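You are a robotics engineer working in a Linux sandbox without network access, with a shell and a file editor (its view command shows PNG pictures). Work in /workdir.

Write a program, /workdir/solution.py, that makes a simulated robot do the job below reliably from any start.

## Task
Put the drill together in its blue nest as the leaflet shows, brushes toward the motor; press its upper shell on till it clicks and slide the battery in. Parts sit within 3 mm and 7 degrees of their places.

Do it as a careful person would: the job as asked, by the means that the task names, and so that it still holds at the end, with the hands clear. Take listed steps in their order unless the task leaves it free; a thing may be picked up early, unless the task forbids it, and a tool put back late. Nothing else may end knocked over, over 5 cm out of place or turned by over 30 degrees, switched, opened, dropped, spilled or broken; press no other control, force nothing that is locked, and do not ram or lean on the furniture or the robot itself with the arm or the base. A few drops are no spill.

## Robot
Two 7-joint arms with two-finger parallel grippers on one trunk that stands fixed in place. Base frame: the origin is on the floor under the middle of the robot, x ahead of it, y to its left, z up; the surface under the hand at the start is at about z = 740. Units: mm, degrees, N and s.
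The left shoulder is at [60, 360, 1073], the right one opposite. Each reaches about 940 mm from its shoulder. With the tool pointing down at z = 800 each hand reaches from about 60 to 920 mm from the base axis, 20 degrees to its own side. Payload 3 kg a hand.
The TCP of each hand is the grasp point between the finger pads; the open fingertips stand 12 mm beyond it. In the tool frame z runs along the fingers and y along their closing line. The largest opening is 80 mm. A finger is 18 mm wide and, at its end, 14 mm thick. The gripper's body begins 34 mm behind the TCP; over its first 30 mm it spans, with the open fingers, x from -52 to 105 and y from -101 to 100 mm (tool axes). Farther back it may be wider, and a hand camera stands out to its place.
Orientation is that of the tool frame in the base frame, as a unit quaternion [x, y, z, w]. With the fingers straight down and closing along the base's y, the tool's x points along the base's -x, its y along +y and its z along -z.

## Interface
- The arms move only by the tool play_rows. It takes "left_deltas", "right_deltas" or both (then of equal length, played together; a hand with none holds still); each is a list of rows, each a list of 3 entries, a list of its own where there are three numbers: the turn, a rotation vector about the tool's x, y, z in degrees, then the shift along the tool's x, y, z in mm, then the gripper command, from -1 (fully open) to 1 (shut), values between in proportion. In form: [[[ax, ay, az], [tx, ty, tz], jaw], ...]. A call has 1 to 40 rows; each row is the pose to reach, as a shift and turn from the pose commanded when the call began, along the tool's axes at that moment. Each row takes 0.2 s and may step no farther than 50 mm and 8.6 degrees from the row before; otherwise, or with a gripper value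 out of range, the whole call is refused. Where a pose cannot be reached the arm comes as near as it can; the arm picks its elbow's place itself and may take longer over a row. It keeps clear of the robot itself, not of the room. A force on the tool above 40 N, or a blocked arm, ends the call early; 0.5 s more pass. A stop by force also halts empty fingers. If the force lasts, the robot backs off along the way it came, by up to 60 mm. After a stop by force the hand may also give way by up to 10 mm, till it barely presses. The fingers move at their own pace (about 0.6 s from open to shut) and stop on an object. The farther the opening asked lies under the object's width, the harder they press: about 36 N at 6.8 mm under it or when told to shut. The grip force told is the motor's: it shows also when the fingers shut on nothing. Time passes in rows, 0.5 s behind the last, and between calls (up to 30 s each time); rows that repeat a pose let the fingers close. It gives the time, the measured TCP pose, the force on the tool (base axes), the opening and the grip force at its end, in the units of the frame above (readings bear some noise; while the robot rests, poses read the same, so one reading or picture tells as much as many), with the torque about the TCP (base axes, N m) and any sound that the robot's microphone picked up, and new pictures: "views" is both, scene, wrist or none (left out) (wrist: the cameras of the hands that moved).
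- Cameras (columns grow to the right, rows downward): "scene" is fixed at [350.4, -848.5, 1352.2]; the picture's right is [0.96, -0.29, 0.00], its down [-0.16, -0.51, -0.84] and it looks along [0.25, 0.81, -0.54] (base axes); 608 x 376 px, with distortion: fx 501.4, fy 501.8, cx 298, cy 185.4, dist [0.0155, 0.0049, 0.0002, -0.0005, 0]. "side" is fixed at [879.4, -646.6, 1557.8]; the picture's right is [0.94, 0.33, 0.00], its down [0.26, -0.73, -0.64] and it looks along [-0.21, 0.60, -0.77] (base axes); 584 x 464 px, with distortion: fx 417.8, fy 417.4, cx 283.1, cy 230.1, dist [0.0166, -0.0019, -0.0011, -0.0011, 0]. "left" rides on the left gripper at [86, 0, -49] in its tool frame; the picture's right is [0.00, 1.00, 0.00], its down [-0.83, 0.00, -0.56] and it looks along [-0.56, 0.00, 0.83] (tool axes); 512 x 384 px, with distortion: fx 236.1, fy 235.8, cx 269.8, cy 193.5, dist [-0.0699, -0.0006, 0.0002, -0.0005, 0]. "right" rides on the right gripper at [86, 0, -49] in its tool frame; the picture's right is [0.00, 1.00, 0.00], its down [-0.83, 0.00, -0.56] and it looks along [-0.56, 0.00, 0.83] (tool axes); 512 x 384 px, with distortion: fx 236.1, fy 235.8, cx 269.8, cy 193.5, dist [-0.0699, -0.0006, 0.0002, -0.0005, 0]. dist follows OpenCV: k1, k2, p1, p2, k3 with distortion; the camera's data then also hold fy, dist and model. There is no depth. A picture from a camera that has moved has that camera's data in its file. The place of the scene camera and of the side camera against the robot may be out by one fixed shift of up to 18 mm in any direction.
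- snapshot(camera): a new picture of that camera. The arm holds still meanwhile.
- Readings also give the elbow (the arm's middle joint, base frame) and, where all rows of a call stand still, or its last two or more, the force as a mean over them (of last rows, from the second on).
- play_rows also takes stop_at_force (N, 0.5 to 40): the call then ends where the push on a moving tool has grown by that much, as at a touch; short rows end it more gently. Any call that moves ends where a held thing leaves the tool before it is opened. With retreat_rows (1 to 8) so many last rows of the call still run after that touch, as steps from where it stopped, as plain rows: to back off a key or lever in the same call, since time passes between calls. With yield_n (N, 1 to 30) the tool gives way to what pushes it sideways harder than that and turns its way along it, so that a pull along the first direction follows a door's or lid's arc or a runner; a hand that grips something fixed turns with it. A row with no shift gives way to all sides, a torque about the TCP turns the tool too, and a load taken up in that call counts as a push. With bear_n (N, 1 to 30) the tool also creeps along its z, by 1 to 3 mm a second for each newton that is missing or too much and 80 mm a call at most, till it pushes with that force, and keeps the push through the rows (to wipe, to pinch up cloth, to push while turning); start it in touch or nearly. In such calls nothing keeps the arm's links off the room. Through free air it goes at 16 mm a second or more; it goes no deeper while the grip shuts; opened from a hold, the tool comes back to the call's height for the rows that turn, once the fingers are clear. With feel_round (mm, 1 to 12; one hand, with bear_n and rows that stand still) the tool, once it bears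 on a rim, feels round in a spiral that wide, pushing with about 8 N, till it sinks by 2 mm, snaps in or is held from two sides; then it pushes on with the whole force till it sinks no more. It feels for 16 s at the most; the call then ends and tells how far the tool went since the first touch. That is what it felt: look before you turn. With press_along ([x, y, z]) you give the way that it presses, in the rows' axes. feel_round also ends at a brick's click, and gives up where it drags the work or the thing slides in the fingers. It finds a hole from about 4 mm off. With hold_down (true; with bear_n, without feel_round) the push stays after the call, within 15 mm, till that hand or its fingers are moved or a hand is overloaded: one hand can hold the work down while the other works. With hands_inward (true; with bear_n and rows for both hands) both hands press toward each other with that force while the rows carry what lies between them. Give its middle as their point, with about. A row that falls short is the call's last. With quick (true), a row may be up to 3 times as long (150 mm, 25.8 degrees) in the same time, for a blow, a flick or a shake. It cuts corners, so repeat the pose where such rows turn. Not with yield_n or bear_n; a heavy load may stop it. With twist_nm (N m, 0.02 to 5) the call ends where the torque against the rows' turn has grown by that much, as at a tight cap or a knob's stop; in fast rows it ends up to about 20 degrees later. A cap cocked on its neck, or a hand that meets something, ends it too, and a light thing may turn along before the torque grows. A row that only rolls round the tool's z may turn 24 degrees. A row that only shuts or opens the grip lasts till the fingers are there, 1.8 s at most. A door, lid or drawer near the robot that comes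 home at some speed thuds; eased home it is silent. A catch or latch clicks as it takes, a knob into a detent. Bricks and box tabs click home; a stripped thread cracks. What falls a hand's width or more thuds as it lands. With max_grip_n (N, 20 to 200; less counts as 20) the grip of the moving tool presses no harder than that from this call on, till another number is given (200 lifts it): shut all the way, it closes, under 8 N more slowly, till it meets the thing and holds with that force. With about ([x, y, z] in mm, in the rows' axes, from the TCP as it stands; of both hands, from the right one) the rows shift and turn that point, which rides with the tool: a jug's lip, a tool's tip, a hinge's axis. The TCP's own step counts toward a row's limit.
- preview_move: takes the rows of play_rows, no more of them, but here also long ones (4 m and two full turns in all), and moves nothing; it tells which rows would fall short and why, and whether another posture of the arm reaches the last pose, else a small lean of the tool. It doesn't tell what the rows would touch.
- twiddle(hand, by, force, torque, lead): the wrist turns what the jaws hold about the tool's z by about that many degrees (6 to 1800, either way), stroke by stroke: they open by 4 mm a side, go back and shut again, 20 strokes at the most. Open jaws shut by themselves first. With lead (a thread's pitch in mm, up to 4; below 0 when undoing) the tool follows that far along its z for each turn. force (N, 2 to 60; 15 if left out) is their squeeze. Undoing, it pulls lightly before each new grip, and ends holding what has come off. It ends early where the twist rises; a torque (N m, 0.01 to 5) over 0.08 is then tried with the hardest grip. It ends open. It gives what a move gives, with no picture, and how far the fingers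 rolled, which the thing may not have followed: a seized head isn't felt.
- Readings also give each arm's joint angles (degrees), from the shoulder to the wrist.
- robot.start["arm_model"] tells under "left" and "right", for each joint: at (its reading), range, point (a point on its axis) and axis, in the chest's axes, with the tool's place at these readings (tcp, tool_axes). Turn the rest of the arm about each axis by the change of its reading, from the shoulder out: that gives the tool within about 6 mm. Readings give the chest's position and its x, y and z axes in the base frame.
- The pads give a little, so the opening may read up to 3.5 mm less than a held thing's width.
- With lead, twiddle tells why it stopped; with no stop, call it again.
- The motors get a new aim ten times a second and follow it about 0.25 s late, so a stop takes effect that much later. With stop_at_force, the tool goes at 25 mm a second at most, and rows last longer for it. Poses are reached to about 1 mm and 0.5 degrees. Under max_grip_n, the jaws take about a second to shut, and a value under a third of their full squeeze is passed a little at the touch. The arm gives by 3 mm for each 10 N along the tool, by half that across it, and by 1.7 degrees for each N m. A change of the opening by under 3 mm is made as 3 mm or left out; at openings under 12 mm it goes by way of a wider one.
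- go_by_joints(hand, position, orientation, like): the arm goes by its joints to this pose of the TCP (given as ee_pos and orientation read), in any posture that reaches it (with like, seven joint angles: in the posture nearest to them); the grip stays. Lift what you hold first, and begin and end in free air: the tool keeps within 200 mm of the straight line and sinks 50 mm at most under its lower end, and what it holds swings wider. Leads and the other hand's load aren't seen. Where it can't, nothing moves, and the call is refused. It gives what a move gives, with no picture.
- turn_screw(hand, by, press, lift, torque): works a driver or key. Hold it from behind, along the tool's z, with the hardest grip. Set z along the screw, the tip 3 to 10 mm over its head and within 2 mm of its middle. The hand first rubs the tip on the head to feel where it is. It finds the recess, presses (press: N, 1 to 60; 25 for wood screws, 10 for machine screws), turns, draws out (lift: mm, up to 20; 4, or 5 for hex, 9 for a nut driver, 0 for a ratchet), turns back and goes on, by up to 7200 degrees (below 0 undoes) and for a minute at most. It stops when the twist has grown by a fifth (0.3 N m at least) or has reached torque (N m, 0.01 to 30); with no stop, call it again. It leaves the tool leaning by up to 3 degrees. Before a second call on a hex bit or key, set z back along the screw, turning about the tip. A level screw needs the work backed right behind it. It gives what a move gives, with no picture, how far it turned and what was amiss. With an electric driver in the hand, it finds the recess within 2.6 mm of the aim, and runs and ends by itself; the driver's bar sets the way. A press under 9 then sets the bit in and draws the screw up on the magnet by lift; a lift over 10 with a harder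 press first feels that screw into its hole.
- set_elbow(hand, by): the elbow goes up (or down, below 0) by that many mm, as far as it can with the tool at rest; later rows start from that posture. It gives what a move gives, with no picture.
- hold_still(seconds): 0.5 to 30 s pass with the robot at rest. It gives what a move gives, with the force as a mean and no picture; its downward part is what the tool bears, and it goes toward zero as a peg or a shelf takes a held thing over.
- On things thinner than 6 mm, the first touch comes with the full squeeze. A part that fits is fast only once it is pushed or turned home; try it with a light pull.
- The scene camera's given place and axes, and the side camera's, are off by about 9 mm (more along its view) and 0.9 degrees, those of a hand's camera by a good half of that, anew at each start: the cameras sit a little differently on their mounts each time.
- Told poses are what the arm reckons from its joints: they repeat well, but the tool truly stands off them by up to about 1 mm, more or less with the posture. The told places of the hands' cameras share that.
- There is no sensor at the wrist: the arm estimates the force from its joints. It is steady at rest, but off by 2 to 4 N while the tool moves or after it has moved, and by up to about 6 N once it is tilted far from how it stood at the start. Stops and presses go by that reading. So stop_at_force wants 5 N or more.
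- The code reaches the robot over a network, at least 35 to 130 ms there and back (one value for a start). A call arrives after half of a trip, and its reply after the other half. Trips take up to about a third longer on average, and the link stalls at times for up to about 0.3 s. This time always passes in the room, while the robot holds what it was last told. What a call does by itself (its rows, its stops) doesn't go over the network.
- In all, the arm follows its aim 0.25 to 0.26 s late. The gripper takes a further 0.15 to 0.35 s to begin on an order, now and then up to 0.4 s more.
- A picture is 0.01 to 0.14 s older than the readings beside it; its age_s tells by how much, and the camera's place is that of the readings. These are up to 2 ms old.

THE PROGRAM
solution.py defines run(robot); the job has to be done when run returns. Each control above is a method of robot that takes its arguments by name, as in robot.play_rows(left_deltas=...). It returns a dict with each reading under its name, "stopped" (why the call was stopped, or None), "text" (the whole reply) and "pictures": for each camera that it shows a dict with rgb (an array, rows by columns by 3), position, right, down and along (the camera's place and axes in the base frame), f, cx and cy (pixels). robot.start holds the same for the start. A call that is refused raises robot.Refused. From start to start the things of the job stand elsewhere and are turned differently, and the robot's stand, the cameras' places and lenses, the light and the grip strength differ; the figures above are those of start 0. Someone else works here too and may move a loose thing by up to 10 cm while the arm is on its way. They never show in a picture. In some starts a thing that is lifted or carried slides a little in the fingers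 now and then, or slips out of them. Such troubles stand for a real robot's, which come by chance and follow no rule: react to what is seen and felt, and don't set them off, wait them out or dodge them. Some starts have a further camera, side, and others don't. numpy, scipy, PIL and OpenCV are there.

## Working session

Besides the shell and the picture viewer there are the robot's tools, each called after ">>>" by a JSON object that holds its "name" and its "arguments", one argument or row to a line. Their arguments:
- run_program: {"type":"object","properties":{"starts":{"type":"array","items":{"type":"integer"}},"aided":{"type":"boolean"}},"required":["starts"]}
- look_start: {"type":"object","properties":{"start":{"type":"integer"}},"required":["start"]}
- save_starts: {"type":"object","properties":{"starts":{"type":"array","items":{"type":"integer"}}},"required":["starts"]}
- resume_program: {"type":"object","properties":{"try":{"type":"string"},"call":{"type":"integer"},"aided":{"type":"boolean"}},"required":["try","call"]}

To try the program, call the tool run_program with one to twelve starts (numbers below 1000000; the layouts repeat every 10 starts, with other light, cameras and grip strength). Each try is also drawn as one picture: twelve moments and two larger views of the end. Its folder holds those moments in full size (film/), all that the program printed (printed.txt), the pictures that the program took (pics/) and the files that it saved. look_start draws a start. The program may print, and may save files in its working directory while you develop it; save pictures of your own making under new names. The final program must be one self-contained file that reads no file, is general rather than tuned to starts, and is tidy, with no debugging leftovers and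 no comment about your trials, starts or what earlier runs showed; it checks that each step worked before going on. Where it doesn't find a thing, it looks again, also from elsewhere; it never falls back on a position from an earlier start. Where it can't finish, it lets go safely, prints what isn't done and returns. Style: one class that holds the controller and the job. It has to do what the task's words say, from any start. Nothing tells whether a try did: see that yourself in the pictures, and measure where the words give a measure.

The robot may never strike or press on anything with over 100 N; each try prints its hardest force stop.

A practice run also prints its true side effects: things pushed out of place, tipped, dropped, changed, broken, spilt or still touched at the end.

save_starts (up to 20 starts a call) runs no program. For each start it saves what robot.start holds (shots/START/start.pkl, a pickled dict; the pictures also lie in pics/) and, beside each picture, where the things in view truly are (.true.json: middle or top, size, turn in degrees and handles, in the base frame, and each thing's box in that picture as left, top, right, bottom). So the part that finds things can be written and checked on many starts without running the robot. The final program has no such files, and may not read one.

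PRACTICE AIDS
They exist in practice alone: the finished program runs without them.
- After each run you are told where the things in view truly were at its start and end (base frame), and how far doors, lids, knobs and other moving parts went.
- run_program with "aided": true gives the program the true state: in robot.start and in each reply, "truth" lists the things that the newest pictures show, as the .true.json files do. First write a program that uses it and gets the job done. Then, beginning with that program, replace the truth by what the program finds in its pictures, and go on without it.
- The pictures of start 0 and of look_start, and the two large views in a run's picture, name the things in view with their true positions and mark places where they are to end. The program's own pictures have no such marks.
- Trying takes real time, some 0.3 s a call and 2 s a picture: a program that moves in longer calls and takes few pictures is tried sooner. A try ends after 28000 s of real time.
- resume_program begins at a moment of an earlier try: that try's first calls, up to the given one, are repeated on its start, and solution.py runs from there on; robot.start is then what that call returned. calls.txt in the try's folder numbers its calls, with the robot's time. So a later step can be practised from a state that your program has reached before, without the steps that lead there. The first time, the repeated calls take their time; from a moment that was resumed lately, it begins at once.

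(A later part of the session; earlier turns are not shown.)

```bash
cd /workdir; cat src/a_geom.py src/b_models.py
```

```text
"""Assemble the cordless drill in its nest.

Every part is a small model of convex solids. The hand cameras find the parts by
fitting these models to their pictures; the same models serve to plan free grips.
Lengths are in mm, angles in degrees, poses are 4 x 4 matrices.
"""
from itertools import chain, islice, product
from types import SimpleNamespace as Record

import cv2
import numpy as np
from scipy.spatial import ConvexHull
from scipy.spatial.transform import Rotation

TABLE = 740.0
UP = np.array([0, 0, 1.0])


# ---------------------------------------------------------------- poses

def pose(position=(0, 0, 0), yaw=0.0, tilt=0.0, roll=0.0):
    frame = np.eye(4)
    frame[:3, :3] = Rotation.from_euler("ZYX", [yaw, tilt, roll], degrees=True).as_matrix()
    frame[:3, 3] = position
    return frame


def nudge(step):
    """The pose of a shift and a rotation vector, given as six numbers."""
    frame = np.eye(4)
    frame[:3, :3] = Rotation.from_rotvec(np.array(step[3:], float), degrees=True).as_matrix()
    frame[:3, 3] = step[:3]
    return frame


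def raised(frame, height):
    return pose((0, 0, height)) @ frame


def pivot(point, **angles):
    """A turn about a point."""
    return pose(point, **angles) @ pose(np.negative(point))


def six(frame):
    return np.r_[frame[:3, 3], Rotation.from_matrix(frame[:3, :3]).as_rotvec(degrees=True)]


def inverse(frame):
    return np.linalg.inv(frame)


def angle_between(one, other):
    return length(six(inverse(one) @ other)[3:])


def apply(frame, points):
    return np.asarray(points) @ frame[:3, :3].T + frame[:3, 3]


def heading(frame):
    return np.degrees(np.arctan2(frame[1, 0], frame[0, 0]))


def wrap(angle):
    return (angle + 180) % 360 - 180


def length(vectors):
    return np.linalg.norm(vectors, axis=-1)


def unit(vectors):
    return vectors / (length(vectors)[..., None] + 1e-9)


def dot(a, b):
    return (a * b).sum(-1)


# ---------------------------------------------------------------- solids

def span(limits):
    return (-limits, limits) if np.isscalar(limits) else limits


def block(material, x, y, z, bevel=0.0, foot=0.0, corner=0.0):
    """A box with bevelled top and foot edges; with a corner radius they are rounded instead."""
    (x0, x1), (y0, y1), (z0, z1) = sorted(span(x)), sorted(span(y)), z
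    arc = np.linspace(0, np.pi / 2, 5 if corner else 2)
    levels = [(z + way * size * (1 - np.sin(a)), size * (1 - np.cos(a)))
              for z, way, size in ((z0, 1, foot), (z1, -1, bevel)) for a in (arc if size else arc[:1])]
    points = []
    for (height, inset), (cx, sx), (cy, sy) in product(levels, ((x0, -1), (x1, 1)), ((y0, -1), (y1, 1))):
        radius = max(corner - inset, 0)
        for a in arc if corner else arc[:1]:
            points.append([cx - sx * (inset + radius - radius * np.cos(a)),
                           cy - sy * (inset + radius - radius * np.sin(a)), height])
    return material, np.array(points, float)


def drum(material, frame, *profile):
    """A body turned about the x axis of the frame, from (x, radius) pairs."""
    turns = np.arange(24) * np.pi / 12
    points = [[x, r * np.cos(a), r * np.sin(a)] for x, r in profile for a in turns]
    return material, apply(frame, points)


def placed(frame, solids):
    return [(material, apply(frame, points)) for material, points in solids]


def face_samples(triangles, step):
    """Evenly strewn points on triangles, and the triangle of each."""
    areas = length(np.cross(triangles[:, 1] - triangles[:, 0], triangles[:, 2] - triangles[:, 0])) / 2
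    count = max(4, int(areas.sum() / step ** 2))
    order = np.arange(count) + 0.5
    owner = np.searchsorted(np.cumsum(areas), order / count * areas.sum())
    a, b = np.sqrt(order * 0.7548777 % 1), order * 0.5698403 % 1
    shares = np.stack([1 - a, a * (1 - b), a * b], 1)
    return (triangles[owner] * shares[..., None]).sum(1), owner, areas.sum() / count


def shape(solids, step=1.5):
    """Planes, edge samples and face samples of a union of convex solids."""
    planes, spheres, edges, faces = [], [], [], []
    for material, points in solids:
        hull = ConvexHull(points)
        centre = (points.min(0) + points.max(0)) / 2
        spheres.append([*centre, length(points - centre).max()])
        planes.append(np.unique(hull.equations.round(5) + 0.0, axis=0))
        normals = hull.equations[:, :3]
        for i, k in product(range(len(normals)), range(3)):
            j = hull.neighbors[i, k]
            a, b = points[np.delete(hull.simplices[i], k)]
            size = length(b - a)
            if j > i and normals[i] @ normals[j] < 0.9999 and size > 0.4 * step:
                count = max(1, round(size / step))
                edges += [np.r_[a + (b - a) * (n + 0.5) / count, (b - a) / size, normals[i], normals[j], size / count]
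                          for n in range(count)]
        spots, owner, area = face_samples(points[hull.simplices], 1.4 * step)
        faces.append(np.c_[spots, normals[owner], np.full((len(spots), 2), [area, MATERIAL[material]])])
    corners = np.concatenate([points for _, points in solids])
    counts = np.array([len(p) for p in planes])
    body = Record(planes=np.concatenate(planes), count=counts, first=np.cumsum(counts) - counts,
                  spheres=np.array(spheres), solids=[points for _, points in solids],
                  material=np.array([MATERIAL[material] for material, _ in solids]),
                  corners=corners[ConvexHull(corners).vertices], low=corners.min(0), high=corners.max(0),
                  templates={})
    body.middle = (body.low + body.high) / 2
    body.radius = length(corners - body.middle).max()
    edges, faces = np.array(edges), np.concatenate(faces)
    body.edges = edges[clearance(body, edges[:, :3]) > -0.02]
    body.faces = faces[clearance(body, faces[:, :3] + 0.02 * faces[:, 3:6]) > 0]
    body.points = np.r_[body.edges[:, :3], body.faces[:, :3]]
    return body


def clearance(body, points):
    """How far points (in its frame) lie outside a shape, at least; negative inside."""
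    heights = points @ body.planes[:, :3].T + body.planes[:, 3]
    return np.maximum.reduceat(heights, body.first, axis=1).min(1)


def toppled(body, down):
    """The direction, in its frame, that points down once a shape has fallen toward down and lies still."""
    planes = ConvexHull(body.corners).equations
    depths = -(planes[:, :3] @ np.average(body.faces[:, :3], 0, body.faces[:, 6]) + planes[:, 3])
    for _ in range(5):
        down = planes[(planes[:, :3] @ down / depths).argmax(), :3]
    return down


def levelling(down):
    """The least turn that makes a direction point straight down."""
    return Rotation.align_vectors([[0, 0, -1]], [down])[0].as_matrix()


def centred(body, place, turn):
    frame = np.eye(4)
    frame[:3, :3], frame[:3, 3] = turn, place - turn @ body.middle
    return frame


def standing(body, spot, turn):
    """The pose of a shape that rests on a surface with its middle over a spot."""
    frame = centred(body, spot, turn)
    return raised(frame, spot[2] - apply(frame, body.corners)[:, 2].min())


def thing(body, frame):
    return Record(shape=body, pose=frame, lost=False)


def middle(item):
    return apply(item.pose, item.shape.middle)


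def summit(item):
    return apply(item.pose, item.shape.corners)[:, 2].max()


def bottom(item):
    return apply(item.pose, item.shape.corners)[:, 2].min()


def distance(item, others, most):
    """How far a thing stays from others, at least; no more than most is told."""
    body = item.shape
    frames = inverse(item.pose) @ np.array([other.pose for other in others])
    middles = dot(frames[:, :3, :3], np.array([other.shape.middle for other in others])[:, None]) + frames[:, :3, 3]
    for other, frame, gap in zip(others, frames, clearance(body, middles)):
        if gap < other.shape.radius + most:
            heights = (body.planes[:, :3] @ apply(frame, other.shape.corners).T).min(1) + body.planes[:, 3]
            if np.maximum.reduceat(heights, body.first).min() < most:
                points = apply(frame, other.shape.points)
                for i in (2, 0, 1):
                    points = points[(points[:, i] > body.low[i] - most) & (points[:, i] < body.high[i] + most)]
                most = clearance(body, points).min(initial=most)
    return most


def cast(scene, eye, targets):
    """First hits of the rays from eye to targets: share of the way, material and normal."""
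    rays = targets - eye
    ways = unit(rays)
    share = np.full(len(rays), np.inf)
    material, normal = np.full(len(rays), -1), np.zeros_like(rays)
    for item in scene:
        body, turn = item.shape, item.pose[:3, :3]
        origin = (eye - item.pose[:3, 3]) @ turn
        spheres = body.spheres[:, :3] - origin
        least = np.sqrt(np.maximum(dot(spheres, spheres) - body.spheres[:, 3] ** 2, 0))
        ray, solid = np.nonzero(ways @ (turn @ spheres.T) >= np.where(least > 0, least, -np.inf))
        if not len(ray):
            continue
        counts = body.count[solid]
        first = np.cumsum(counts) - counts
        plane = np.arange(counts.sum()) + np.repeat(body.first[solid] - first, counts)
        slope = np.einsum("ij,ij->i", np.repeat((rays @ turn)[ray], counts, 0), body.planes[plane, :3])
        meet = -(body.planes[:, :3] @ origin + body.planes[:, 3])[plane] / np.where(slope == 0, 1e-9, slope)
        entries = np.where(slope < 0, meet, -1)
        enter = np.maximum.reduceat(entries, first)
        face = np.maximum.reduceat(plane * (entries == np.repeat(enter, counts)), first)
        hits = np.flatnonzero((enter > 0) & (enter < share[ray])
                              & (enter < np.minimum.reduceat(np.where(slope < 0, 1e9, meet), first)))
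        hits = hits[np.argsort(-enter[hits])]
        share[ray[hits]], material[ray[hits]] = enter[hits], body.material[solid[hits]]
        normal[ray[hits]] = body.planes[face[hits], :3] @ turn.T
    return share, material, normal

# ---------------------------------------------------------------- models

# Colour of each material against the table's, and how much darker its upright faces are.
PALETTE = {
    "table": (0.94, 0.94, 0.94, 0.2), "paper": (1.12, 1.12, 1.1, 0.1), "plate": (0.4, 0.5, 0.65, 0.2),
    "rim": (0.62, 0.55, 0.76, 0.6), "floor": (0.3, 0.26, 0.36, 0.2), "purple": (0.74, 0.66, 0.88, 0.35),
    "black": (0.3, 0.3, 0.3, 0.3), "steel": (0.78, 0.78, 0.78, 0.33), "grey": (0.8, 0.8, 0.83, 0.4),
    "white": (1.2, 1.2, 1.2, 0.4), "cream": (1.1, 1.08, 1.02, 0.4), "brown": (0.4, 0.34, 0.27, 0.2),
    "lens": (1.05, 1.0, 0.75, 0.2), "yellow": (1.1, 0.95, 0.34, 0.4), "brass": (0.8, 0.64, 0.31, 0.25),
    "gold": (0.83, 0.68, 0.37, 0.25), "orange": (1.1, 0.76, 0.33, 0.35), "copper": (0.67, 0.34, 0.14, 0.25),
    "red": (0.95, 0.31, 0.28, 0.4), "green": (0.34, 0.58, 0.39, 0.4), "blue": (0.38, 0.47, 0.78, 0.35),
}
MATERIAL = {name: index for index, name in enumerate(PALETTE)}
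COLOURS = np.array(list(PALETTE.values()))

# The shell's frame lies on the table under the middle of the barrel, x toward the filter.
HANDLE = pose((4, 0, 0), 10)
RIM = 30.0
SIDES = (-1, 1)


def wall(x, y, top=RIM):
    return [block("rim", x, y, (9, top))]


def pocket(x, y, a, b, top):
    return [solid for s in SIDES for solid in
            wall((x + s * a, x + s * (a - 1.1)), (y - b, y + b), top)
            + wall((x - a + 1.1, x + a - 1.1), (y + s * b, y + s * (b - 1.1)), top)]


def bend(x, y, first, last):
    return [("rim", np.array([(x + r * np.cos(a), y + r * np.sin(a), z) for r, n in ((7, 5), (4, 2))
                              for a in np.radians(np.linspace(first, last, n)) for z in (12, RIM)]))]


def cradle(x, side, radius):
    """Half of a rib across the barrel, hollowed out for a round part."""
    arc = [(0, RIM - radius), (0.7 * radius, RIM - 0.75 * radius), (radius + 2.4, RIM - 0.05), (25, RIM - 0.05)]
    return [("rim", np.array([(x + 1.6 * s, side * y, height) for s in SIDES for y, z in pair for height in (8, z)]))
            for pair in zip(arc, arc[1:])]


def notched(*stations):
    """Stretches of wall between stations with their heights: full and notched by turns."""
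    return [(pair, 19.2 if i % 2 else RIM) for i, pair in enumerate(zip(stations, stations[1:]))]


def lower_shell():
    barrel = [block("floor", 68, 25, (6, 9))] + wall((67.9, 70.9), 21) + wall((36, 63.9), (-28, -25))
    barrel += pocket(61.8, 0, 5.5, 17.5, 26.6) + wall((-13.3, -11.8), 8.5, 21.5)
    for x, top in notched(-63.9, -50, -32, 63.9):
        barrel += wall(x, (25, 28), top)
    for x, top in notched(-63.9, -59, -43, -19):
        barrel += wall(x, (-28, -25), top)
    handle = [block("floor", 22, (-149, -20), (6, 9.05))]
    for y, top in notched(-30, -32.4, -42.4, -52.4, -64.4, -144.2):
        handle += wall((-25, -22), y, top)
    for y, top in notched(-38, -127.8, -143):
        handle += wall((22, 25), y, top)
    for y, a, b in ((-58.4, 15.5, 15.5), (-81.9, 9, 9), (-97.15, 15.5, 6.76), (-109.85, 15.5, 7)):
        handle += pocket(0, y, a, b, 23.4)
    for s in SIDES:
        barrel += wall((-70.9, -67.9), (16.5 * s, 21 * s)) + pocket(40.9, 15.5 * s, 8.5, 8, 25.4)
        barrel += bend(63.9, 21 * s, 0, 90 * s) + bend(-63.9, 21 * s, 180, 180 - 90 * s)
        barrel += cradle(-20.6, s, 20.45) + cradle(-2.6, s, 17.9) + cradle(23.4, s, 17.9)
        handle += bend(18 * s, -144.2, 90 * s - 90, 3 * s - 90)
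    body = shape(barrel + placed(HANDLE, handle), 3)
    body.edges = body.edges[(body.edges[:, [8, 11]].max(1) > 0.9) & (body.edges[:, 2] > 15)]
    return body


def upper_shell():
    vents = [block("black", (x - 1.1, x + 1.1), 11.8, (20, 24.1)) for x in (36, 42, 48, 54)]
    handle = [block("purple", 24.9, (-151, 0), (0, 23.98), 11.3, corner=7),
              block("black", 10.9, (-137.9, -49.4), (20, 24.1), corner=10.8)]
    return [block("purple", 70.8, 27.9, (0, 24), 11.3, corner=7),
            block("black", (-52, -2.1), 9.9, (20, 24.1))] + vents + placed(HANDLE, handle)


def wall_part(material, half, outer):
    """A part whose flanges straddle the shell's wall; its y points out of the shell."""
    return [block(material, half, (-4.35, outer), (0.4, 21), 1.3)] + [
        block(material, half + 2.9, (1.95 * s, 4.3 * s), (0.4, 9.6)) for s in SIDES]


def motor():
    axis = pose((0, 0, 18.1))
    return [drum("steel", axis, (-21.3, 16.8), (-20.3, 17.8), (19.9, 17.8), (20.9, 16.8)),
            drum("black", axis, (-9.1, 17.9), (8.7, 17.9)), drum("steel", axis, (-23.7, 3.7), (-19, 3.7)),
            drum("copper", axis, (19, 14.9), (21, 14.9)), drum("copper", axis, (20, 6.6), (35.3, 6.6)),
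            drum("steel", axis, (36.5, 8.3), (43.8, 8.3))]


def gear_unit():
    axis = pose((0, 0, 20.7))
    return [drum("steel", axis, (13.9, 17.1), (18, 20.6), (59.9, 20.6), (60.9, 19.6)),
            drum("steel", axis, (-5, 16.1), (18, 16.1)), drum("black", axis, (55, 5.5), (61, 5.5)),
            drum("black", axis, (-20.1, 19.1), (-19.1, 20.1), (1, 20.1), (2, 19.1)),
            drum("black", axis, (-25, 15), (-15, 15)),
            drum("black", axis, (-52.8, 15.7), (-49.8, 18.7), (-21.8, 18.7)),
            drum("steel", axis, (-56, 9), (-52.3, 14)), drum("steel", axis, (-62.6, 3), (-55, 4))]


def dark_square(inner, outer):
    """From the colours of an end's middle and rim: above 0 if it is the top of a brush holder."""
    return 0.72 - inner[0] / outer[0]


def metal_cap(inner, _):
    """From the colour of an end's middle: above 0 if it is the top of the capacitor."""
    return inner[0] / inner[2] - 0.8


def kind(name, solids, seats, grips, symmetry=360, axis=None, topples=True, flip=None, mark=None,
         sags=False, entry=0.0, back=None):
    """A sort of part. A grip is (x, y, z of the TCP, closing direction, width, weight against it).

    It looks the same after a turn by symmetry about its z, and after any turn about its axis.
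    It has the same shape when turned over about flip; then a mark may tell its top.
    One that doesn't topple in a fall may still come to lean. One that sags leans out of its place.
    The hand brings it from back, if given, else from above, to entry over its seat.
    """
    body = shape(solids)
    if body.radius > 40:
        body = shape(solids, 3)
    ways = np.array([(1, 0, 0), (0, 1, 0), (-1, 0, 0), (0, -1, 0), (0, 0, 1)], float)
    others = [toppled(body, way) for way in ways] if topples else [unit(way - 2 * UP) for way in ways[:4]]
    back = back or (0, 0, max(RIM + 5 - seats[0][2, 3] - entry, 14))
    return Record(name=name, shape=body, seats=seats, grips=grips, symmetry=symmetry, axis=axis, flip=flip,
                  mark=mark, sags=sags, downs=[-UP] + others, entry=pose((0, 0, entry)), back=np.array(back, float))


def kinds():
    """The parts in the leaflet's order; seats are poses in the shell's frame."""
    upright = pose(tilt=-90)
    return [
        kind("brush holder",
             [block("brass", 6, 5.5, (0, 24), 0.6, 1), block("black", 2.8, (0, 7.7), (8.3, 15.9)),
              block("black", 2.9, (-0.9, 5.1), (20, 24.1))],
             [pose((40.9, 15.5 * s, 18), 90 + 90 * s) for s in SIDES],
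             [(0, 0, 26, 0, 12, 0), (0, 0, 28.5, 90, 11, 3)], flip=(0, 1, 0), mark=dark_square),
        kind("dust filter",
             [block("cream", 3.5, 15, (0, 26), 0.8, 1)]
             + [block("brown", 3.55, (y - 1.85, y + 1.85), (4.2, 21.8)) for y in range(-10, 11, 5)],
             [pose((61.8, 0, 17))], [(0, 0, 27, 90, 30, 0), (0, 0, 29.5, 0, 7, 2)], 180, flip=(0, 1, 0)),
        kind("reversing lever", wall_part("yellow", 4.45, 11.3),
             [HANDLE @ pose((-23.5, -37.4, 19.2), 90)],
             [(0, 3.5, 23.8, 0, 9, 0), (0, 3.5, 23.8, 90, 15.6, 1)], sags=True),
        kind("work light",
             wall_part("white", 7.5, 6.4) + [drum("lens", pose((0, 0, 12), 90), (5, 4.5), (6.9, 4.5))],
             [pose((-51, -26.5, 19.2), 180)], [(0, 1, 23.8, 90, 11, 0), (0, 1, 23.8, 0, 15, 1)]),
        kind("speed slide",
             wall_part("red", 8.5, 6.4) + [block("red", (x - 0.5, x + 0.5), (5, 7), (6, 18)) for x in (-4, 0, 4)],
             [pose((-41, 26.5, 19.2))], [(0, 1, 23.8, 90, 11, 0), (0, 1, 23.8, 0, 17, 1)]),
        kind("belt clip", wall_part("steel", 7, 7.4) + [block("steel", (-29.8, 6.8), (5.6, 7.5), (7.2, 19.6))],
             [HANDLE @ pose((23.5, -135.4, 19.2), -90)],
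             [(0, 1.5, 23.8, 90, 12, 0), (0, -4.5, 23.8, 0, 14, 3)], sags=True),
        kind("motor", motor(), [pose((11, 0, 11.9))], [(0, 0, 27, 90, 36, 0), (10, 0, 21, 0, 67.5, 3)],
             axis=(1, 0, 0), topples=False, entry=3.7),
        kind("gear unit", gear_unit(), [pose((-75.3, 0, 9.3))],
             [(-10, 0, 23.2, 90, 40, 0), (-35, 0, 23.2, 90, 37.4, 3)], axis=(1, 0, 0), topples=False),
        kind("terminal block",
             [block("grey", 13, 4.5, (0, 30), 1, 1)]
             + [block("gold", (4.55 * s, 9.45 * s), 4.6, (12.2, 30.05)) for s in SIDES],
             [HANDLE @ pose((0, -109.85, 14.4))], [(0, 0, 30, 90, 9, 0), (0, 0, 30, 0, 26, 1)], 180),
        kind("control board",
             [block("green", 13, 4.2, (0, 32), 0.7, 1)]
             + [block(material, (2.65 * s, 9.35 * s), 4.35, z) for s in SIDES
                for material, z in (("black", (13, 24.6)), ("steel", (24.6, 29.3)))],
             [HANDLE @ pose((0, -97.15, 14))], [(0, 3.5, 30.5, 0, 26, 0), (0, 0, 30.5, 90, 8.6, 1)], 180),
        kind("capacitor",
             [drum("blue", upright, (0, 6.45), (29.4, 6.45), (30, 5.85)),
              drum("steel", upright, (28, 5.15), (30.1, 5.15))],
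             [HANDLE @ pose((0, -81.9, 14.4))], [(0, 1.5, 30.3, 0, 13, 0)], 15, axis=(0, 0, 1),
             flip=(0, 1, 0), mark=metal_cap),
        kind("trigger switch",
             [block("black", 12.95, 12.95, (0, 32), 0.6, 1.2), block("orange", (-28, -12), 5.55, (10.7, 21.5)),
              block("orange", (-36.9, -27), 12.9, (8.1, 24.9))],
             [HANDLE @ pose((0, -58.4, 14))], [(0, 0, 37.6, 0, 26, 1), (0, 0, 30.5, 90, 26, 0)], flip=(1, 0, 0)),
        kind("upper shell", upper_shell(), [pose((0, 0, RIM))],
             [(*apply(HANDLE, (0, -85, 14.5)), 10, 50, 0), (-36, 0, 14.5, 90, 56, 3)], topples=False),
        kind("battery",
             [block("orange", 24.8, (-35.1, 0), (0, 48), 5, 5, 5.1), block("black", 16.9, (-2, 31.5), (9.2, 39.1)),
              block("black", 16.8, (-27.5, -7.9), (45, 48.1))]
             + [block("gold", (3.85 * s, 10.1 * s), (18.4, 27.7), (35, 39.2)) for s in SIDES],
             [HANDLE @ pose((0, -151.5, 6))], [(0, -17.5, 32, 0, 50, 0)], entry=0.6, back=(0, -35, 0)),
    ]


def nest_plate():
    """The blue plate with its label, chuck rest and pegs, in the shell's frame."""
    spots = [pose((x, y, 0)) for x, y in ((-31.5, -33), (52, -33), (76, 0), (50, 33), (-14, 33))]
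    spots += [HANDLE @ pose((30 * s, y, 0)) for s in SIDES for y in (-90.3, -114.4)]
    body = shape([block("plate", (-143.6, 86.4), (-189.5, 43.5), (0, 6)),
                  block("paper", (-126.9, -42.9), (-148, -123.8), (5, 6.5)),
                  block("paper", (-125.7, -111.7), 12, (5, 11))]
                 + [solid for spot in spots for solid in placed(spot, [block("steel", 3.6, 3.6, (5, 23))])], 3)
    body.edges = body.edges[(body.edges[:, 2] < 12) & (abs(body.edges[:, 5]) < 0.5)]
    return body


def nest_sketch():
    """Plate and shell as they look from afar."""
    return shape([block("plate", (-143.6, 86.4), (-189.5, 43.5), (0, 6)), block("rim", 70.8, 27.9, (6, RIM))]
                 + placed(HANDLE, [block("rim", 24.9, (-151, 0), (6, RIM - 0.05))]), 5)


def leaflet():
    """A tent card; its x runs from the foot of the printed face to the back."""
    return shape([("paper", np.array([(x, 212 * s, z) for s in SIDES
                                      for x, z in ((0, 0), (0, 7), (185, 268), (195, 0))], float))], 6)


CARD_FACE = pose((0, 0, 7), tilt=-56)


def hand_parts():
    """In the tool's frame: the gripper's body with its camera, and the finger on the side of +y."""
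    body = [("white", np.array([(a * x, b * 101, z) for x, z in ((21, -34), (33, -64), (33, -115))
                                for a in SIDES for b in SIDES], float)),
            block("black", (-54, 0), 20, (-88, -43)), block("black", (0, 80), 12, (-88, -56)),
            block("black", (72, 109), 20, (-88, -44)), block("white", 46, 92, (-165, -110)),
            block("white", 70, 70, (-290, -165))]
    knuckle = np.array([(9 * s, y, z) for s in SIDES for y, z in
                        ((0, 0), (14, 0), (0, -36), (27, -22), (27, -36))], float)
    return shape(body, 8), shape([block("black", 9, (0, 14), (-6, 11.5)), ("white", knuckle)], 3)
```

```bash
cd /workdir; cat src/c_vision.py src/d_search.py
```

```text
# ---------------------------------------------------------------- pictures

def table_colour(rgb, guess):
    """The colour of the table in a picture, or the guess if little of it shows."""
    spots = rgb[:2 * len(rgb) // 3:4, ::4].reshape(-1, 3) + 1.0
    tint, usual = np.log(spots[:, ::2] / spots[:, 1:2]), np.log(guess[::2] / guess[1])
    for radius in (0.15, 0.08, 0.05):
        plain = (length(tint - usual) < radius) & (spots[:, 1] > 70)
        if plain.mean() < 0.25:
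            return guess
        usual = np.median(tint[plain], axis=0)
    return np.percentile(spots[plain, 1], 70) * np.exp([usual[0], 0, usual[1]])


def camera_pose(picture):
    axes = Rotation.from_matrix(np.array([picture["right"], picture["down"], picture["along"]]).T)
    return nudge(np.r_[picture["position"], axes.as_rotvec(degrees=True)])


def straighten(picture, white):
    """A picture without lens distortion, coloured against white, with its valid pixels."""
    rows, columns = picture["rgb"].shape[:2]
    lens = np.array([[picture["f"], 0, picture["cx"]], [0, picture.get("fy", picture["f"]), picture["cy"]], [0, 0, 1]])
    wide = lens + [[0, 0, 40], [0, 0, 24], [0, 0, 0]]
    source, _ = cv2.initUndistortRectifyMap(lens, np.array(picture.get("dist", np.zeros(5)), float), None, wide,
                                            (columns + 80, rows + 24), cv2.CV_32FC2)
    image = cv2.remap((picture["rgb"] / white).astype(np.float32), source, None, cv2.INTER_CUBIC, None,
                      cv2.BORDER_REPLICATE)
    valid = np.pad(((source > 3) & (source < (columns - 4, rows - 4))).all(2)[1:-1, 1:-1], 1)
    return Record(image=np.maximum(image, 0), valid=valid, focal=wide[[0, 1], [0, 1]], centre=wide[:2, 2])


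def project(view, points):
    local = (points - view.pose[:3, 3]) @ view.pose[:3, :3]
    return local[..., :2] / np.maximum(local[..., 2:], 1e-3) * view.focal + view.centre


def rays(view, pixels):
    return np.c_[(pixels - view.centre) / view.focal, np.ones(len(pixels))] @ view.pose[:3, :3].T


def sample(image, pixels):
    """Interpolated picture values at a two-dimensional array of pixels."""
    return cv2.remap(image, pixels.astype(np.float32), None, cv2.INTER_LINEAR, borderMode=cv2.BORDER_REPLICATE)


def flat_index(view, pixels):
    """Index of the nearest pixel; what lies outside falls on the invalid border."""
    rows, columns = view.valid.shape
    return (np.clip(pixels[..., 1] + 0.5, 0, rows - 1).astype(np.int32) * columns
            + np.clip(pixels[..., 0] + 0.5, 0, columns - 1).astype(np.int32))


def in_frame(view, pixels):
    return view.valid.ravel()[flat_index(view, pixels)]


def shaded(material, normal):
    return COLOURS[material, :3] * (1 - COLOURS[material, 3:4] * (1 - normal[:, 2:]))


def outline(item, eye, scene, crease=0.5):
    """The edge samples of a thing that show from eye, with the colour step expected across each."""
    edges = item.shape.edges
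    towards = apply(inverse(item.pose), eye) - edges[:, :3]
    one, two = dot(towards, edges[:, 6:9]) > 0, dot(towards, edges[:, 9:12]) > 0
    edges = edges[(one != two) | (one & (dot(edges[:, 6:9], edges[:, 9:12]) < crease))]
    points, along = apply(item.pose, edges[:, :3]), edges[:, 3:6] @ item.pose[:3, :3].T
    depth = length(points - eye)
    shows = cast(scene, eye, points)[0] > 1 - 0.3 / depth
    points, along, depth, size = points[shows], along[shows], depth[shows], edges[shows, 12]
    across = unit(np.cross(points - eye, along))
    (share_a, material_a, normal_a), (share_b, material_b, normal_b) = (
        cast(scene, eye, points + side * across) for side in (0.35, -0.35))
    alike = material_a == material_b
    flush = alike & (dot(normal_a, normal_b) > crease) & (
        abs(np.minimum(share_a, 9) - np.minimum(share_b, 9)) * depth < 2.5)
    step = shaded(material_a, normal_a) - shaded(material_b, normal_b)
    step[(material_a < 0) | (material_b < 0) | (length(step) < 0.45)] = 0
    size = size * length(np.cross(unit(points - eye), along))
    return Record(points=points[~flush], across=across[~flush], step=unit(step[~flush]), size=size[~flush])


def profiles(item, view, scene, reach):
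    """Edge strength along the normal of each shown edge sample, in half pixels out to reach."""
    edge = outline(item, view.pose[:3, 3], scene)
    pixels = project(view, edge.points)
    keep = in_frame(view, pixels)
    if not keep.any():
        return None
    points, pixels, step = edge.points[keep], pixels[keep], edge.step[keep]
    slopes = np.stack([project(view, points + 0.1 * axis) - pixels for axis in np.eye(3)], -1) * 10
    along = np.cross(edge.across[keep], unit(points - view.pose[:3, 3]))
    tangent = unit(dot(slopes, along[:, None]))
    normal = tangent[:, ::-1] * [1, -1]
    normal *= np.sign(dot(normal, dot(slopes, edge.across[keep][:, None])))[:, None]
    offsets = np.arange(-reach - 1, reach + 1.1, 0.5)
    line = pixels[:, None] + offsets[:, None] * normal[:, None]
    colours = sum(sample(view.image, line + k * tangent[:, None]) for k in (-1, 0, 1)) / 3
    change = (colours[:, 2:] - colours[:, :-2]) / (colours[:, 2:] + colours[:, :-2] + 0.5).mean(2, keepdims=True)
    strength = np.where(step.any(1)[:, None], np.maximum(dot(change, step[:, None]), 0), length(change))
    gradient = (slopes * normal[..., None]).sum(1)
    return Record(points=points, gradient=gradient, strength=strength, offsets=offsets[1:-1],
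                  size=edge.size[keep] * length(gradient))


def peaks(profile):
    """Offset in pixels of the best edge on each profile, and how much it is to be trusted."""
    strength, offsets = profile.strength, profile.offsets
    before, here, after = strength[:, :-2], strength[:, 1:-1], strength[:, 2:]
    height = here * ((here >= before) & (here > after)) * np.exp(-0.5 * (offsets[1:-1] / offsets[-2]) ** 2)
    rows, best = np.arange(len(height)), height.argmax(1)
    a, b, c = before[rows, best], here[rows, best], after[rows, best]
    offset = offsets[1:-1][best] + 0.25 * np.clip((c - a) / np.maximum(2 * b - a - c, 1e-9), -1, 1)
    trust = np.clip((height.max(1) - 0.02) / 0.08, 0, 1)
    return offset, trust * np.minimum(profile.size, 3) / 3


def levers(profile, frame):
    """Pixel shift of each edge sample for each of the six small motions of a frame."""
    gradient = profile.gradient @ frame[:3, :3]
    return np.c_[gradient, np.radians(np.cross(apply(inverse(frame), profile.points), gradient))]


def solve(rows, offsets, trust, stiffness, strain, scale):
    """Robust least squares step under a prior."""
    step = np.zeros(rows.shape[1])
    for widen in (3, 2, 1, 1, 1):
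        weight = trust / (1 + ((offsets - rows @ step) / (scale * widen)) ** 2) / 0.5 ** 2
        normal = (rows.T * weight) @ rows + np.diag(stiffness)
        step = np.linalg.solve(normal, rows.T @ (weight * offsets) - stiffness * strain)
    return step


def refine(item, views, scene, freedom, reaches=(4, 2.5, 1.5, 1.5)):
    """Fit a thing's pose to the edges in views; freedom is the prior's spread along its own axes.

    Returns the share of its outline that lies on picture edges.
    """
    start, stiffness, support = item.pose, 1 / np.maximum(freedom, 1e-3) ** 2, 0.0
    for reach in reaches:
        found = [profiles(item, view, [item] + scene + view.near, reach) for view in views]
        found = [profile for profile in found if profile]
        if not found:
            break
        rows = np.concatenate([levers(profile, item.pose) for profile in found])
        offsets, trust = np.concatenate([peaks(profile) for profile in found], axis=1)
        step = solve(rows, offsets, trust, stiffness, six(inverse(start) @ item.pose), reach / 4)
        item.pose = item.pose @ nudge(step)
        whole = sum(np.minimum(profile.size, 3).sum() / 3 for profile in found)
        support = trust @ (abs(offsets - rows @ step) < 0.8) / whole
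    return support


def calibrate(views, camera, nest, scene):
    """Fit a camera's pose on its tool together with the poses of shell and plate; returns the first."""
    shell, plate = nest
    start, stiffness = camera, 1 / np.array([5, 5, 5, 1, 1, 1, 5, 5, 0.01, 0.01, 0.01, 0.5,
                                             0.3, 0.3, 0.01, 0.01, 0.01, 0.1]) ** 2
    for reach in (10, 7, 5, 3, 2, 1.5):
        rows, edges = [], []
        for view, item in product(views, nest):
            view.pose = view.tool @ camera
            profile = profiles(item, view, nest + scene + view.near, reach)
            if profile:
                own = levers(profile, item.pose)
                rows.append(np.c_[-levers(profile, view.pose), own, own * (item is plate)])
                edges.append(peaks(profile))
        strain = np.r_[six(inverse(start) @ camera), np.zeros(6), six(inverse(shell.pose) @ plate.pose)]
        step = solve(np.concatenate(rows), *np.concatenate(edges, 1), stiffness, strain, reach / 4)
        camera = camera @ nudge(step[:6])
        shell.pose, plate.pose = shell.pose @ nudge(step[6:12]), plate.pose @ nudge(step[6:12] + step[12:])
    for view in views:
        view.pose = view.tool @ camera
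    return camera

# ---------------------------------------------------------------- searching

EDGE, RING = -1, -2


def tints(colours):
    """Red and blue against green, and brightness, all as logarithms."""
    logs = np.log(colours + 0.08)
    return np.stack([logs[..., 0] - logs[..., 1], logs[..., 2] - logs[..., 1], logs.mean(-1)], -1)


def likeness(features, material):
    """How usual tints are for a material: its hue is steady, its depth and brightness less so."""
    usual = tints(COLOURS[material, :3] * (1 - COLOURS[material, 3] / 2))
    depth, hue = length(usual[:2]), np.arctan2(usual[1], usual[0])
    spread = np.array([0.035 + 0.28 * depth, 0.03 + 0.03 * depth, 0.38 if material else 0.2])
    scaled = (features - usual.astype(np.float32)) @ (pose(yaw=np.degrees(hue))[:3, :3] / spread).astype(np.float32)
    return np.exp(-0.5 * dot(scaled, scaled)) / spread.prod()


def grown(mask, size=5):
    return cv2.dilate(mask.astype(np.uint8), np.ones((size, size), np.uint8)) > 0


def silhouettes(view, items):
    """The material and the outline in pixels of each solid of the things."""
    return [(material, cv2.convexHull(np.clip(project(view, apply(item.pose, points)), -5000, 5000).astype(np.int32)))
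            for item in items for points, material in zip(item.shape.solids, item.shape.material)]


def painted(view, outlines, filled=True):
    mask = np.zeros(view.valid.shape, np.uint8)
    for _, corners in outlines:
        cv2.drawContours(mask, [corners], 0, 1, cv2.FILLED if filled else 1)
    return grown(mask)


def cover(view, items):
    """The pixels that the things hide."""
    return painted(view, silhouettes(view, items))


def evidence(view, known=(), hidden=()):
    """Maps of a picture for searching. Known things are background; what hidden ones cover is left out.

    An edge is a complex number whose angle is twice that of its normal.
    """
    smooth, outlines = cv2.GaussianBlur(view.image, None, 0.6), silhouettes(view, known)
    features = tints(smooth)
    level = cv2.medianBlur(np.clip(features[::4, ::4, 2] * 100 + 150, 100, 180).astype(np.uint8), 15)
    features[..., 2] -= cv2.resize((level.astype(np.float32) - 150) / 100, view.valid.shape[::-1])
    usual = likeness(features, MATERIAL["table"]) * grown(~painted(view, outlines), 9)
    for material in {material for material, _ in outlines}:
        mask = painted(view, [solid for solid in outlines if solid[0] == material])
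        usual[mask] = np.maximum(usual[mask], likeness(features[mask], material))
    dx, dy = (cv2.Sobel(np.log(smooth + 0.25), cv2.CV_32F, a, 1 - a, scale=1 / 8) for a in (1, 0))
    doubled = ((dx + 1j * dy) ** 2).sum(2)
    size = np.sqrt(abs(doubled))
    strength = np.clip((size - 0.012) / (1.4 * cv2.blur(size, (7, 7)) + 0.015), 0, 1)
    fresh = strength * (~painted(view, outlines, filled=False) | grown(usual < 1))
    return Record(view=view, features=features, usual=usual, odds={}, blurred={},
                  ground=0.85 * usual + 0.05 * likeness(features, MATERIAL["plate"]) + 0.2,
                  edges=doubled / (size ** 2 + 1e-9) * (0.7 * fresh + 0.3 * strength),
                  busy=cv2.blur(np.maximum(fresh, usual < 1), (9, 9)),
                  free=view.valid & ~cover(view, [*hidden, *view.near]))


def odds(maps, material):
    """For each pixel, the log odds of a material against the background."""
    if material not in maps.odds:
        chance = 0.9 * likeness(maps.features, material) + 0.03 * maps.usual + 0.2
        maps.odds[material] = (np.log(chance / maps.ground) / 5).astype(np.float16).ravel()
    return maps.odds[material]


def blurred(maps, blur):
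    if blur not in maps.blurred:
        edges = maps.edges * maps.free
        real, imaginary = (cv2.GaussianBlur(part.copy(), None, blur) for part in (edges.real, edges.imag))
        maps.blurred[blur] = ((real + 1j * imaginary) * np.hypot(1, blur)).astype(np.complex64).ravel()
    return maps.blurred[blur]


def spaced(rows, count, weight):
    """So many of the rows, spread by their weights (column 6), which then sum to weight."""
    chosen = rows[np.searchsorted(np.cumsum(rows[:, 6]), (np.arange(count) + 0.5) / count * rows[:, 6].sum())]
    chosen[:, 6] = weight / count
    return chosen


def template(body, towards):
    """Samples of a shape seen from a direction in its frame: edges, faces and a ring about it.

    Rows hold point, edge direction, weight and material (or EDGE or RING).
    """
    key = tuple(np.round(5 * unit(towards)))
    if key not in body.templates:
        way = unit(np.array(key))
        item, eye = thing(body, np.eye(4)), body.middle + way * (150 + 2 * body.radius)
        edge = outline(item, eye, [item], 0.8)
        lines = np.c_[edge.points, np.cross(edge.across, way), edge.size, np.full(len(edge.size), EDGE)]
        faces = body.faces[body.faces[:, 3:6] @ way > 0.1]
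        faces = faces[::1 + len(faces) // 300]
        faces = faces[cast([item], eye, faces[:, :3])[0] > 0.9999]
        faces[:, 6] *= faces[:, 3:6] @ way
        side = unit(np.cross(way, [0.3, 0.2, 0.1]))
        outward = np.array([side * np.cos(a) + np.cross(way, side) * np.sin(a) for a in np.arange(16) * np.pi / 8])
        ring = body.corners[(outward @ body.corners.T).argmax(1)] + 9 * outward
        body.templates[key] = np.concatenate([spaced(lines, 80, 0.7), spaced(faces, 48, 0.3),
                                              np.c_[ring, outward, np.full((16, 2), [0.5 / 16, RING])]])
    return body.templates[key]


def scores(maps, body, centres, turns, blur=0.5):
    """How well a shape fits a picture, for each place of its middle and each turn."""
    view = maps.view
    eye, axes = view.pose[:3, 3], view.pose[:3, :3]
    stride = 2 if blur > 1 else 1
    rows = np.array([template(body, (eye - centres.mean(0)) @ turn)[::stride] for turn in turns])
    to_camera = turns.transpose(0, 2, 1) @ axes
    local = (((centres - eye) @ axes).astype(np.float32)[:, None, None]
             + ((rows[..., :3] - body.middle) @ to_camera).astype(np.float32))
    index = flat_index(view, local[..., :2] / np.maximum(local[..., 2:], 1) * view.focal + view.centre)
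    mean, along = local.mean(0), rows[..., 3:6] @ to_camera
    tangent = unit(along[..., :2] * mean[..., 2:] - mean[..., :2] * along[..., 2:])
    values = np.empty(index.shape, np.float32)
    for material in np.unique(rows[..., 7]).astype(int):
        mine = rows[..., 7] == material
        if material == EDGE:
            values[:, mine] = -(blurred(maps, blur)[index[:, mine]] * (tangent[mine] @ [1, -1j]) ** 2).real
        elif material == RING:
            values[:, mine] = -maps.busy.ravel()[index[:, mine]]
        else:
            values[:, mine] = odds(maps, material)[index[:, mine]]
    return stride * dot(values * maps.free.ravel()[index], rows[..., 6])


def best_maps(atlas, point, count=3):
    """The pictures that show a point best."""
    around = point + 10 * np.r_[np.eye(3), -np.eye(3), np.zeros((3, 3))]
    shown = [maps.free.ravel()[flat_index(maps.view, project(maps.view, around))].mean() for maps in atlas]
    order = np.argsort([length(maps.view.pose[:3, 3] - point) + 300 * (1 - share) for maps, share in zip(atlas, shown)])
    return [atlas[i] for i in order if shown[i] > 0.4][:count]


def grid(centre, reach, pitch):
    """Points on a level grid about a centre."""
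    x, y = (np.arange(-(r // pitch), r // pitch + 1) * pitch for r in np.broadcast_to(reach, 2))
    return centre + np.stack(np.broadcast_arrays(x[:, None], y, 0.0), -1).reshape(-1, 3)


def yawed(turn, angles):
    return np.array([pose(yaw=angle)[:3, :3] @ turn for angle in angles])


def matches(body, atlas, centres, turns, pitch):
    """The fair matches of a coarse search, as (score, place, turn)."""
    seen = busy = 0
    for maps in atlas:
        index = flat_index(maps.view, project(maps.view, centres))
        seen = seen + maps.free.ravel()[index]
        busy = busy + maps.free.ravel()[index] * (maps.busy.ravel()[index] > 0.1)
    centres = centres[(seen > 0) & (busy >= 0.6 * seen * (body.radius < 35))]
    tiles = np.unique(centres[:, :2] // (10 * pitch), axis=0, return_inverse=True)[1].ravel()
    for tile in set(tiles):
        places = centres[tiles == tile]
        chosen = best_maps(atlas, places.mean(0))
        total = sum(scores(maps, body, places, turns,
                           1.5 if length(places[0] - maps.view.pose[:3, 3]) > 45 * pitch else 3) for maps in chosen)
        if chosen:
            total /= max(len(chosen), min(len(atlas), 2))
            yield from ((total[i, j], places[i], turns[j]) for i, j in zip(*np.nonzero(total > 0.7 * total.max())))


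def polish(body, atlas, place, turn, scene, pitch=4.0, sweep=15.0, loose=False):
    """Search finely near a guess and fit the edges; the thing with its score, or None.

    It keeps its height and lean unless it is loose.
    """
    chosen, steps = best_maps(atlas, place), np.linspace(-1, 1, 7)
    if not chosen:
        return None
    shifts = np.array(list(product(steps, steps, steps[::2] if loose else [0])))
    spins = np.array(list(product(steps[::3], repeat=3) if loose else product([0], [0], steps)))
    for share, blur in ((0.8, 1.5), (0.5, 1.0), (0.3, 0.5)) if loose else ((1, 1.0), (1 / 3, 0.5)):
        places = place + 1.5 * pitch * share * shifts
        turns = Rotation.from_rotvec(sweep * share * spins, degrees=True).as_matrix() @ turn
        total = sum(scores(maps, body, places, turns, blur) for maps in chosen)
        i, j = np.unravel_index(total.argmax(), total.shape)
        place, turn = places[i], turns[j]
    item, up = thing(body, centred(body, place, turn)), abs(turn[2])
    freedom = (2, 2, 2, 6, 6, 6) if loose else np.r_[2 - 1.7 * up, 5 * up]
    item.support = refine(item, [maps.view for maps in chosen], scene, freedom, (2.5, 1.5))
    item.score = sum(scores(maps, body, middle(item)[None], item.pose[None, :3, :3]).item()
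                     for maps in chosen) / max(len(chosen), min(len(atlas), 2))
    return item


def identify(body, atlas, trials, scene, pitch, count=8, alike=3, loose=False):
    """The best match of a shape, or None; a trial is an array of places for its middle with one of turns.

    So many guesses are polished, no more than alike of them at one place.
    """
    found, guesses = [match for trial in trials for match in matches(body, atlas, *trial, pitch)], []
    for _, place, turn in sorted(found, key=lambda match: -match[0]):
        rivals = [other for spot, other in guesses if length(place - spot) < max(3 * pitch, body.radius)]
        if len(rivals) < alike and all(np.trace(turn.T @ other) < 2.4 for other in rivals):
            guesses.append((place, turn))
        if len(guesses) == count:
            break
    items = [polish(body, atlas, place, turn, scene, pitch, loose=loose) for place, turn in guesses]
    return max(filter(None, items), key=lambda item: item.score, default=None)


def merit(item):
    """How far colours and outline both bear a match out."""
    return np.sqrt(max(item.score, 0) * item.support)


def top_sign(item, views, scene, mark):
    """How strongly the mark on a thing's top shows at that end (above 0) rather than at its foot."""
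    inner = grid(np.array([0, 2, 0]), 1.5, 0.75)
    outer = np.array([(0, -3.2, 0)] + [(x * s, y, 0) for x, y in ((4.4, 0), (4.4, 3), (3, -3.2)) for s in SIDES])
    total = 0.0
    for view, side in product(views, SIDES):
        end, eye = item.pose @ pose((0, 0, (1 + side) * item.shape.middle[2])), view.pose[:3, 3]
        facing, points = side * end[:3, 2] @ unit(eye - end[:3, 3]), apply(end, inner)
        if (facing > 0.2 and in_frame(view, project(view, points)).all()
                and cast(scene + view.near, eye, points)[0].min() > 0.99):
            colours = (sample(view.image, project(view, apply(end, spots))[None])[0] for spots in (inner, outer))
            total += side * facing * np.clip(mark(*(np.median(patch, 0) + 0.01 for patch in colours)), -0.3, 0.3)
    return total


def unrolled(item, axis):
    """The pose of a round thing, turned about its axis till its y is level."""
    turns = item.pose[:3, :3] @ Rotation.from_rotvec(np.outer(range(360), axis), degrees=True).as_matrix()
    return centred(item.shape, middle(item), turns[(turns[:, 2] @ (1, 0, 1)).argmax()])


def sphere(count):
    """Directions strewn evenly all round."""
    z, around = np.linspace(-1, 1, count), 2.39996 * np.arange(count)
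    return np.c_[np.sqrt(1 - z ** 2) * np.cos(around), np.sqrt(1 - z ** 2) * np.sin(around), z]


def rough_shift(views, body, frame):
    """How far a camera is off its told place, from views of a shape on the table with the tool down and turned.

    Returns the shift in the tool's frame, and the shape's pose.
    """
    level, yaws = TABLE + body.middle[2], heading(frame) + np.arange(-3, 4, 1.5)
    layers = np.array([grid(np.r_[apply(frame, body.middle)[:2], level + z], 42, 3) for z in range(-21, 22, 3)])
    total = np.array([scores(evidence(view), body, layers.reshape(-1, 3), yawed(np.eye(3), yaws), 3) for view in views])
    total = total.reshape(len(views), len(layers), -1, len(yaws))
    z, yaw = np.unravel_index(total.max(2).sum(0).argmax(), (len(layers), len(yaws)))
    seen = layers[z, total[:, z, :, yaw].argmax(1)]
    (place, shift), *_ = np.linalg.lstsq([[1, -view.tool[:2, 0] @ [1, 1j]] for view in views],
                                         seen[:, :2] @ [1, 1j], rcond=None)
    return ((shift.real, -shift.imag, seen[0, 2] - level),
            centred(body, np.array([place.real, place.imag, level]), pose(yaw=yaws[yaw])[:3, :3]))


def card_scores(atlas, feet, yaw):
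    """How well a card's white margin stands out against what lies beyond, for places of its foot."""
    pairs = [[(2.5, y, 0), (-4, y, 0)] for y in range(-200, 201, 20)]
    pairs += [[(x, 207 * s, 0), (x, 214 * s, 0)] for x in range(5, 80, 8) for s in SIDES]
    points, total = feet[:, None, None] + apply(pose(yaw=yaw) @ CARD_FACE, pairs), 0
    for maps in atlas:
        index = flat_index(maps.view, project(maps.view, points))
        margin, beyond = np.moveaxis(maps.features[..., 2].ravel()[index], 2, 0)
        total += (np.clip(5 * (margin - beyond), -1, 1) * (margin > -0.15) * maps.free.ravel()[index].all(2)).mean(1)
    return total


def find_card(atlas, foot, reach):
    """The pose of a tent card with the middle of its foot within reach of a guess, or None."""
    yaw = 0
    for area, sweep in (((100, 0), 12), ((6, reach), 0), ((6, 6), 3)):
        feet, yaws = grid(foot, area, 2), yaw + np.arange(-sweep, sweep + 1)
        total = np.array([card_scores(atlas, feet, angle) for angle in yaws])
        i, j = np.unravel_index(total.argmax(), total.shape)
        yaw, foot = yaws[i], feet[j]
    return pose(foot, yaw) if total.max() > 0.5 else None
```

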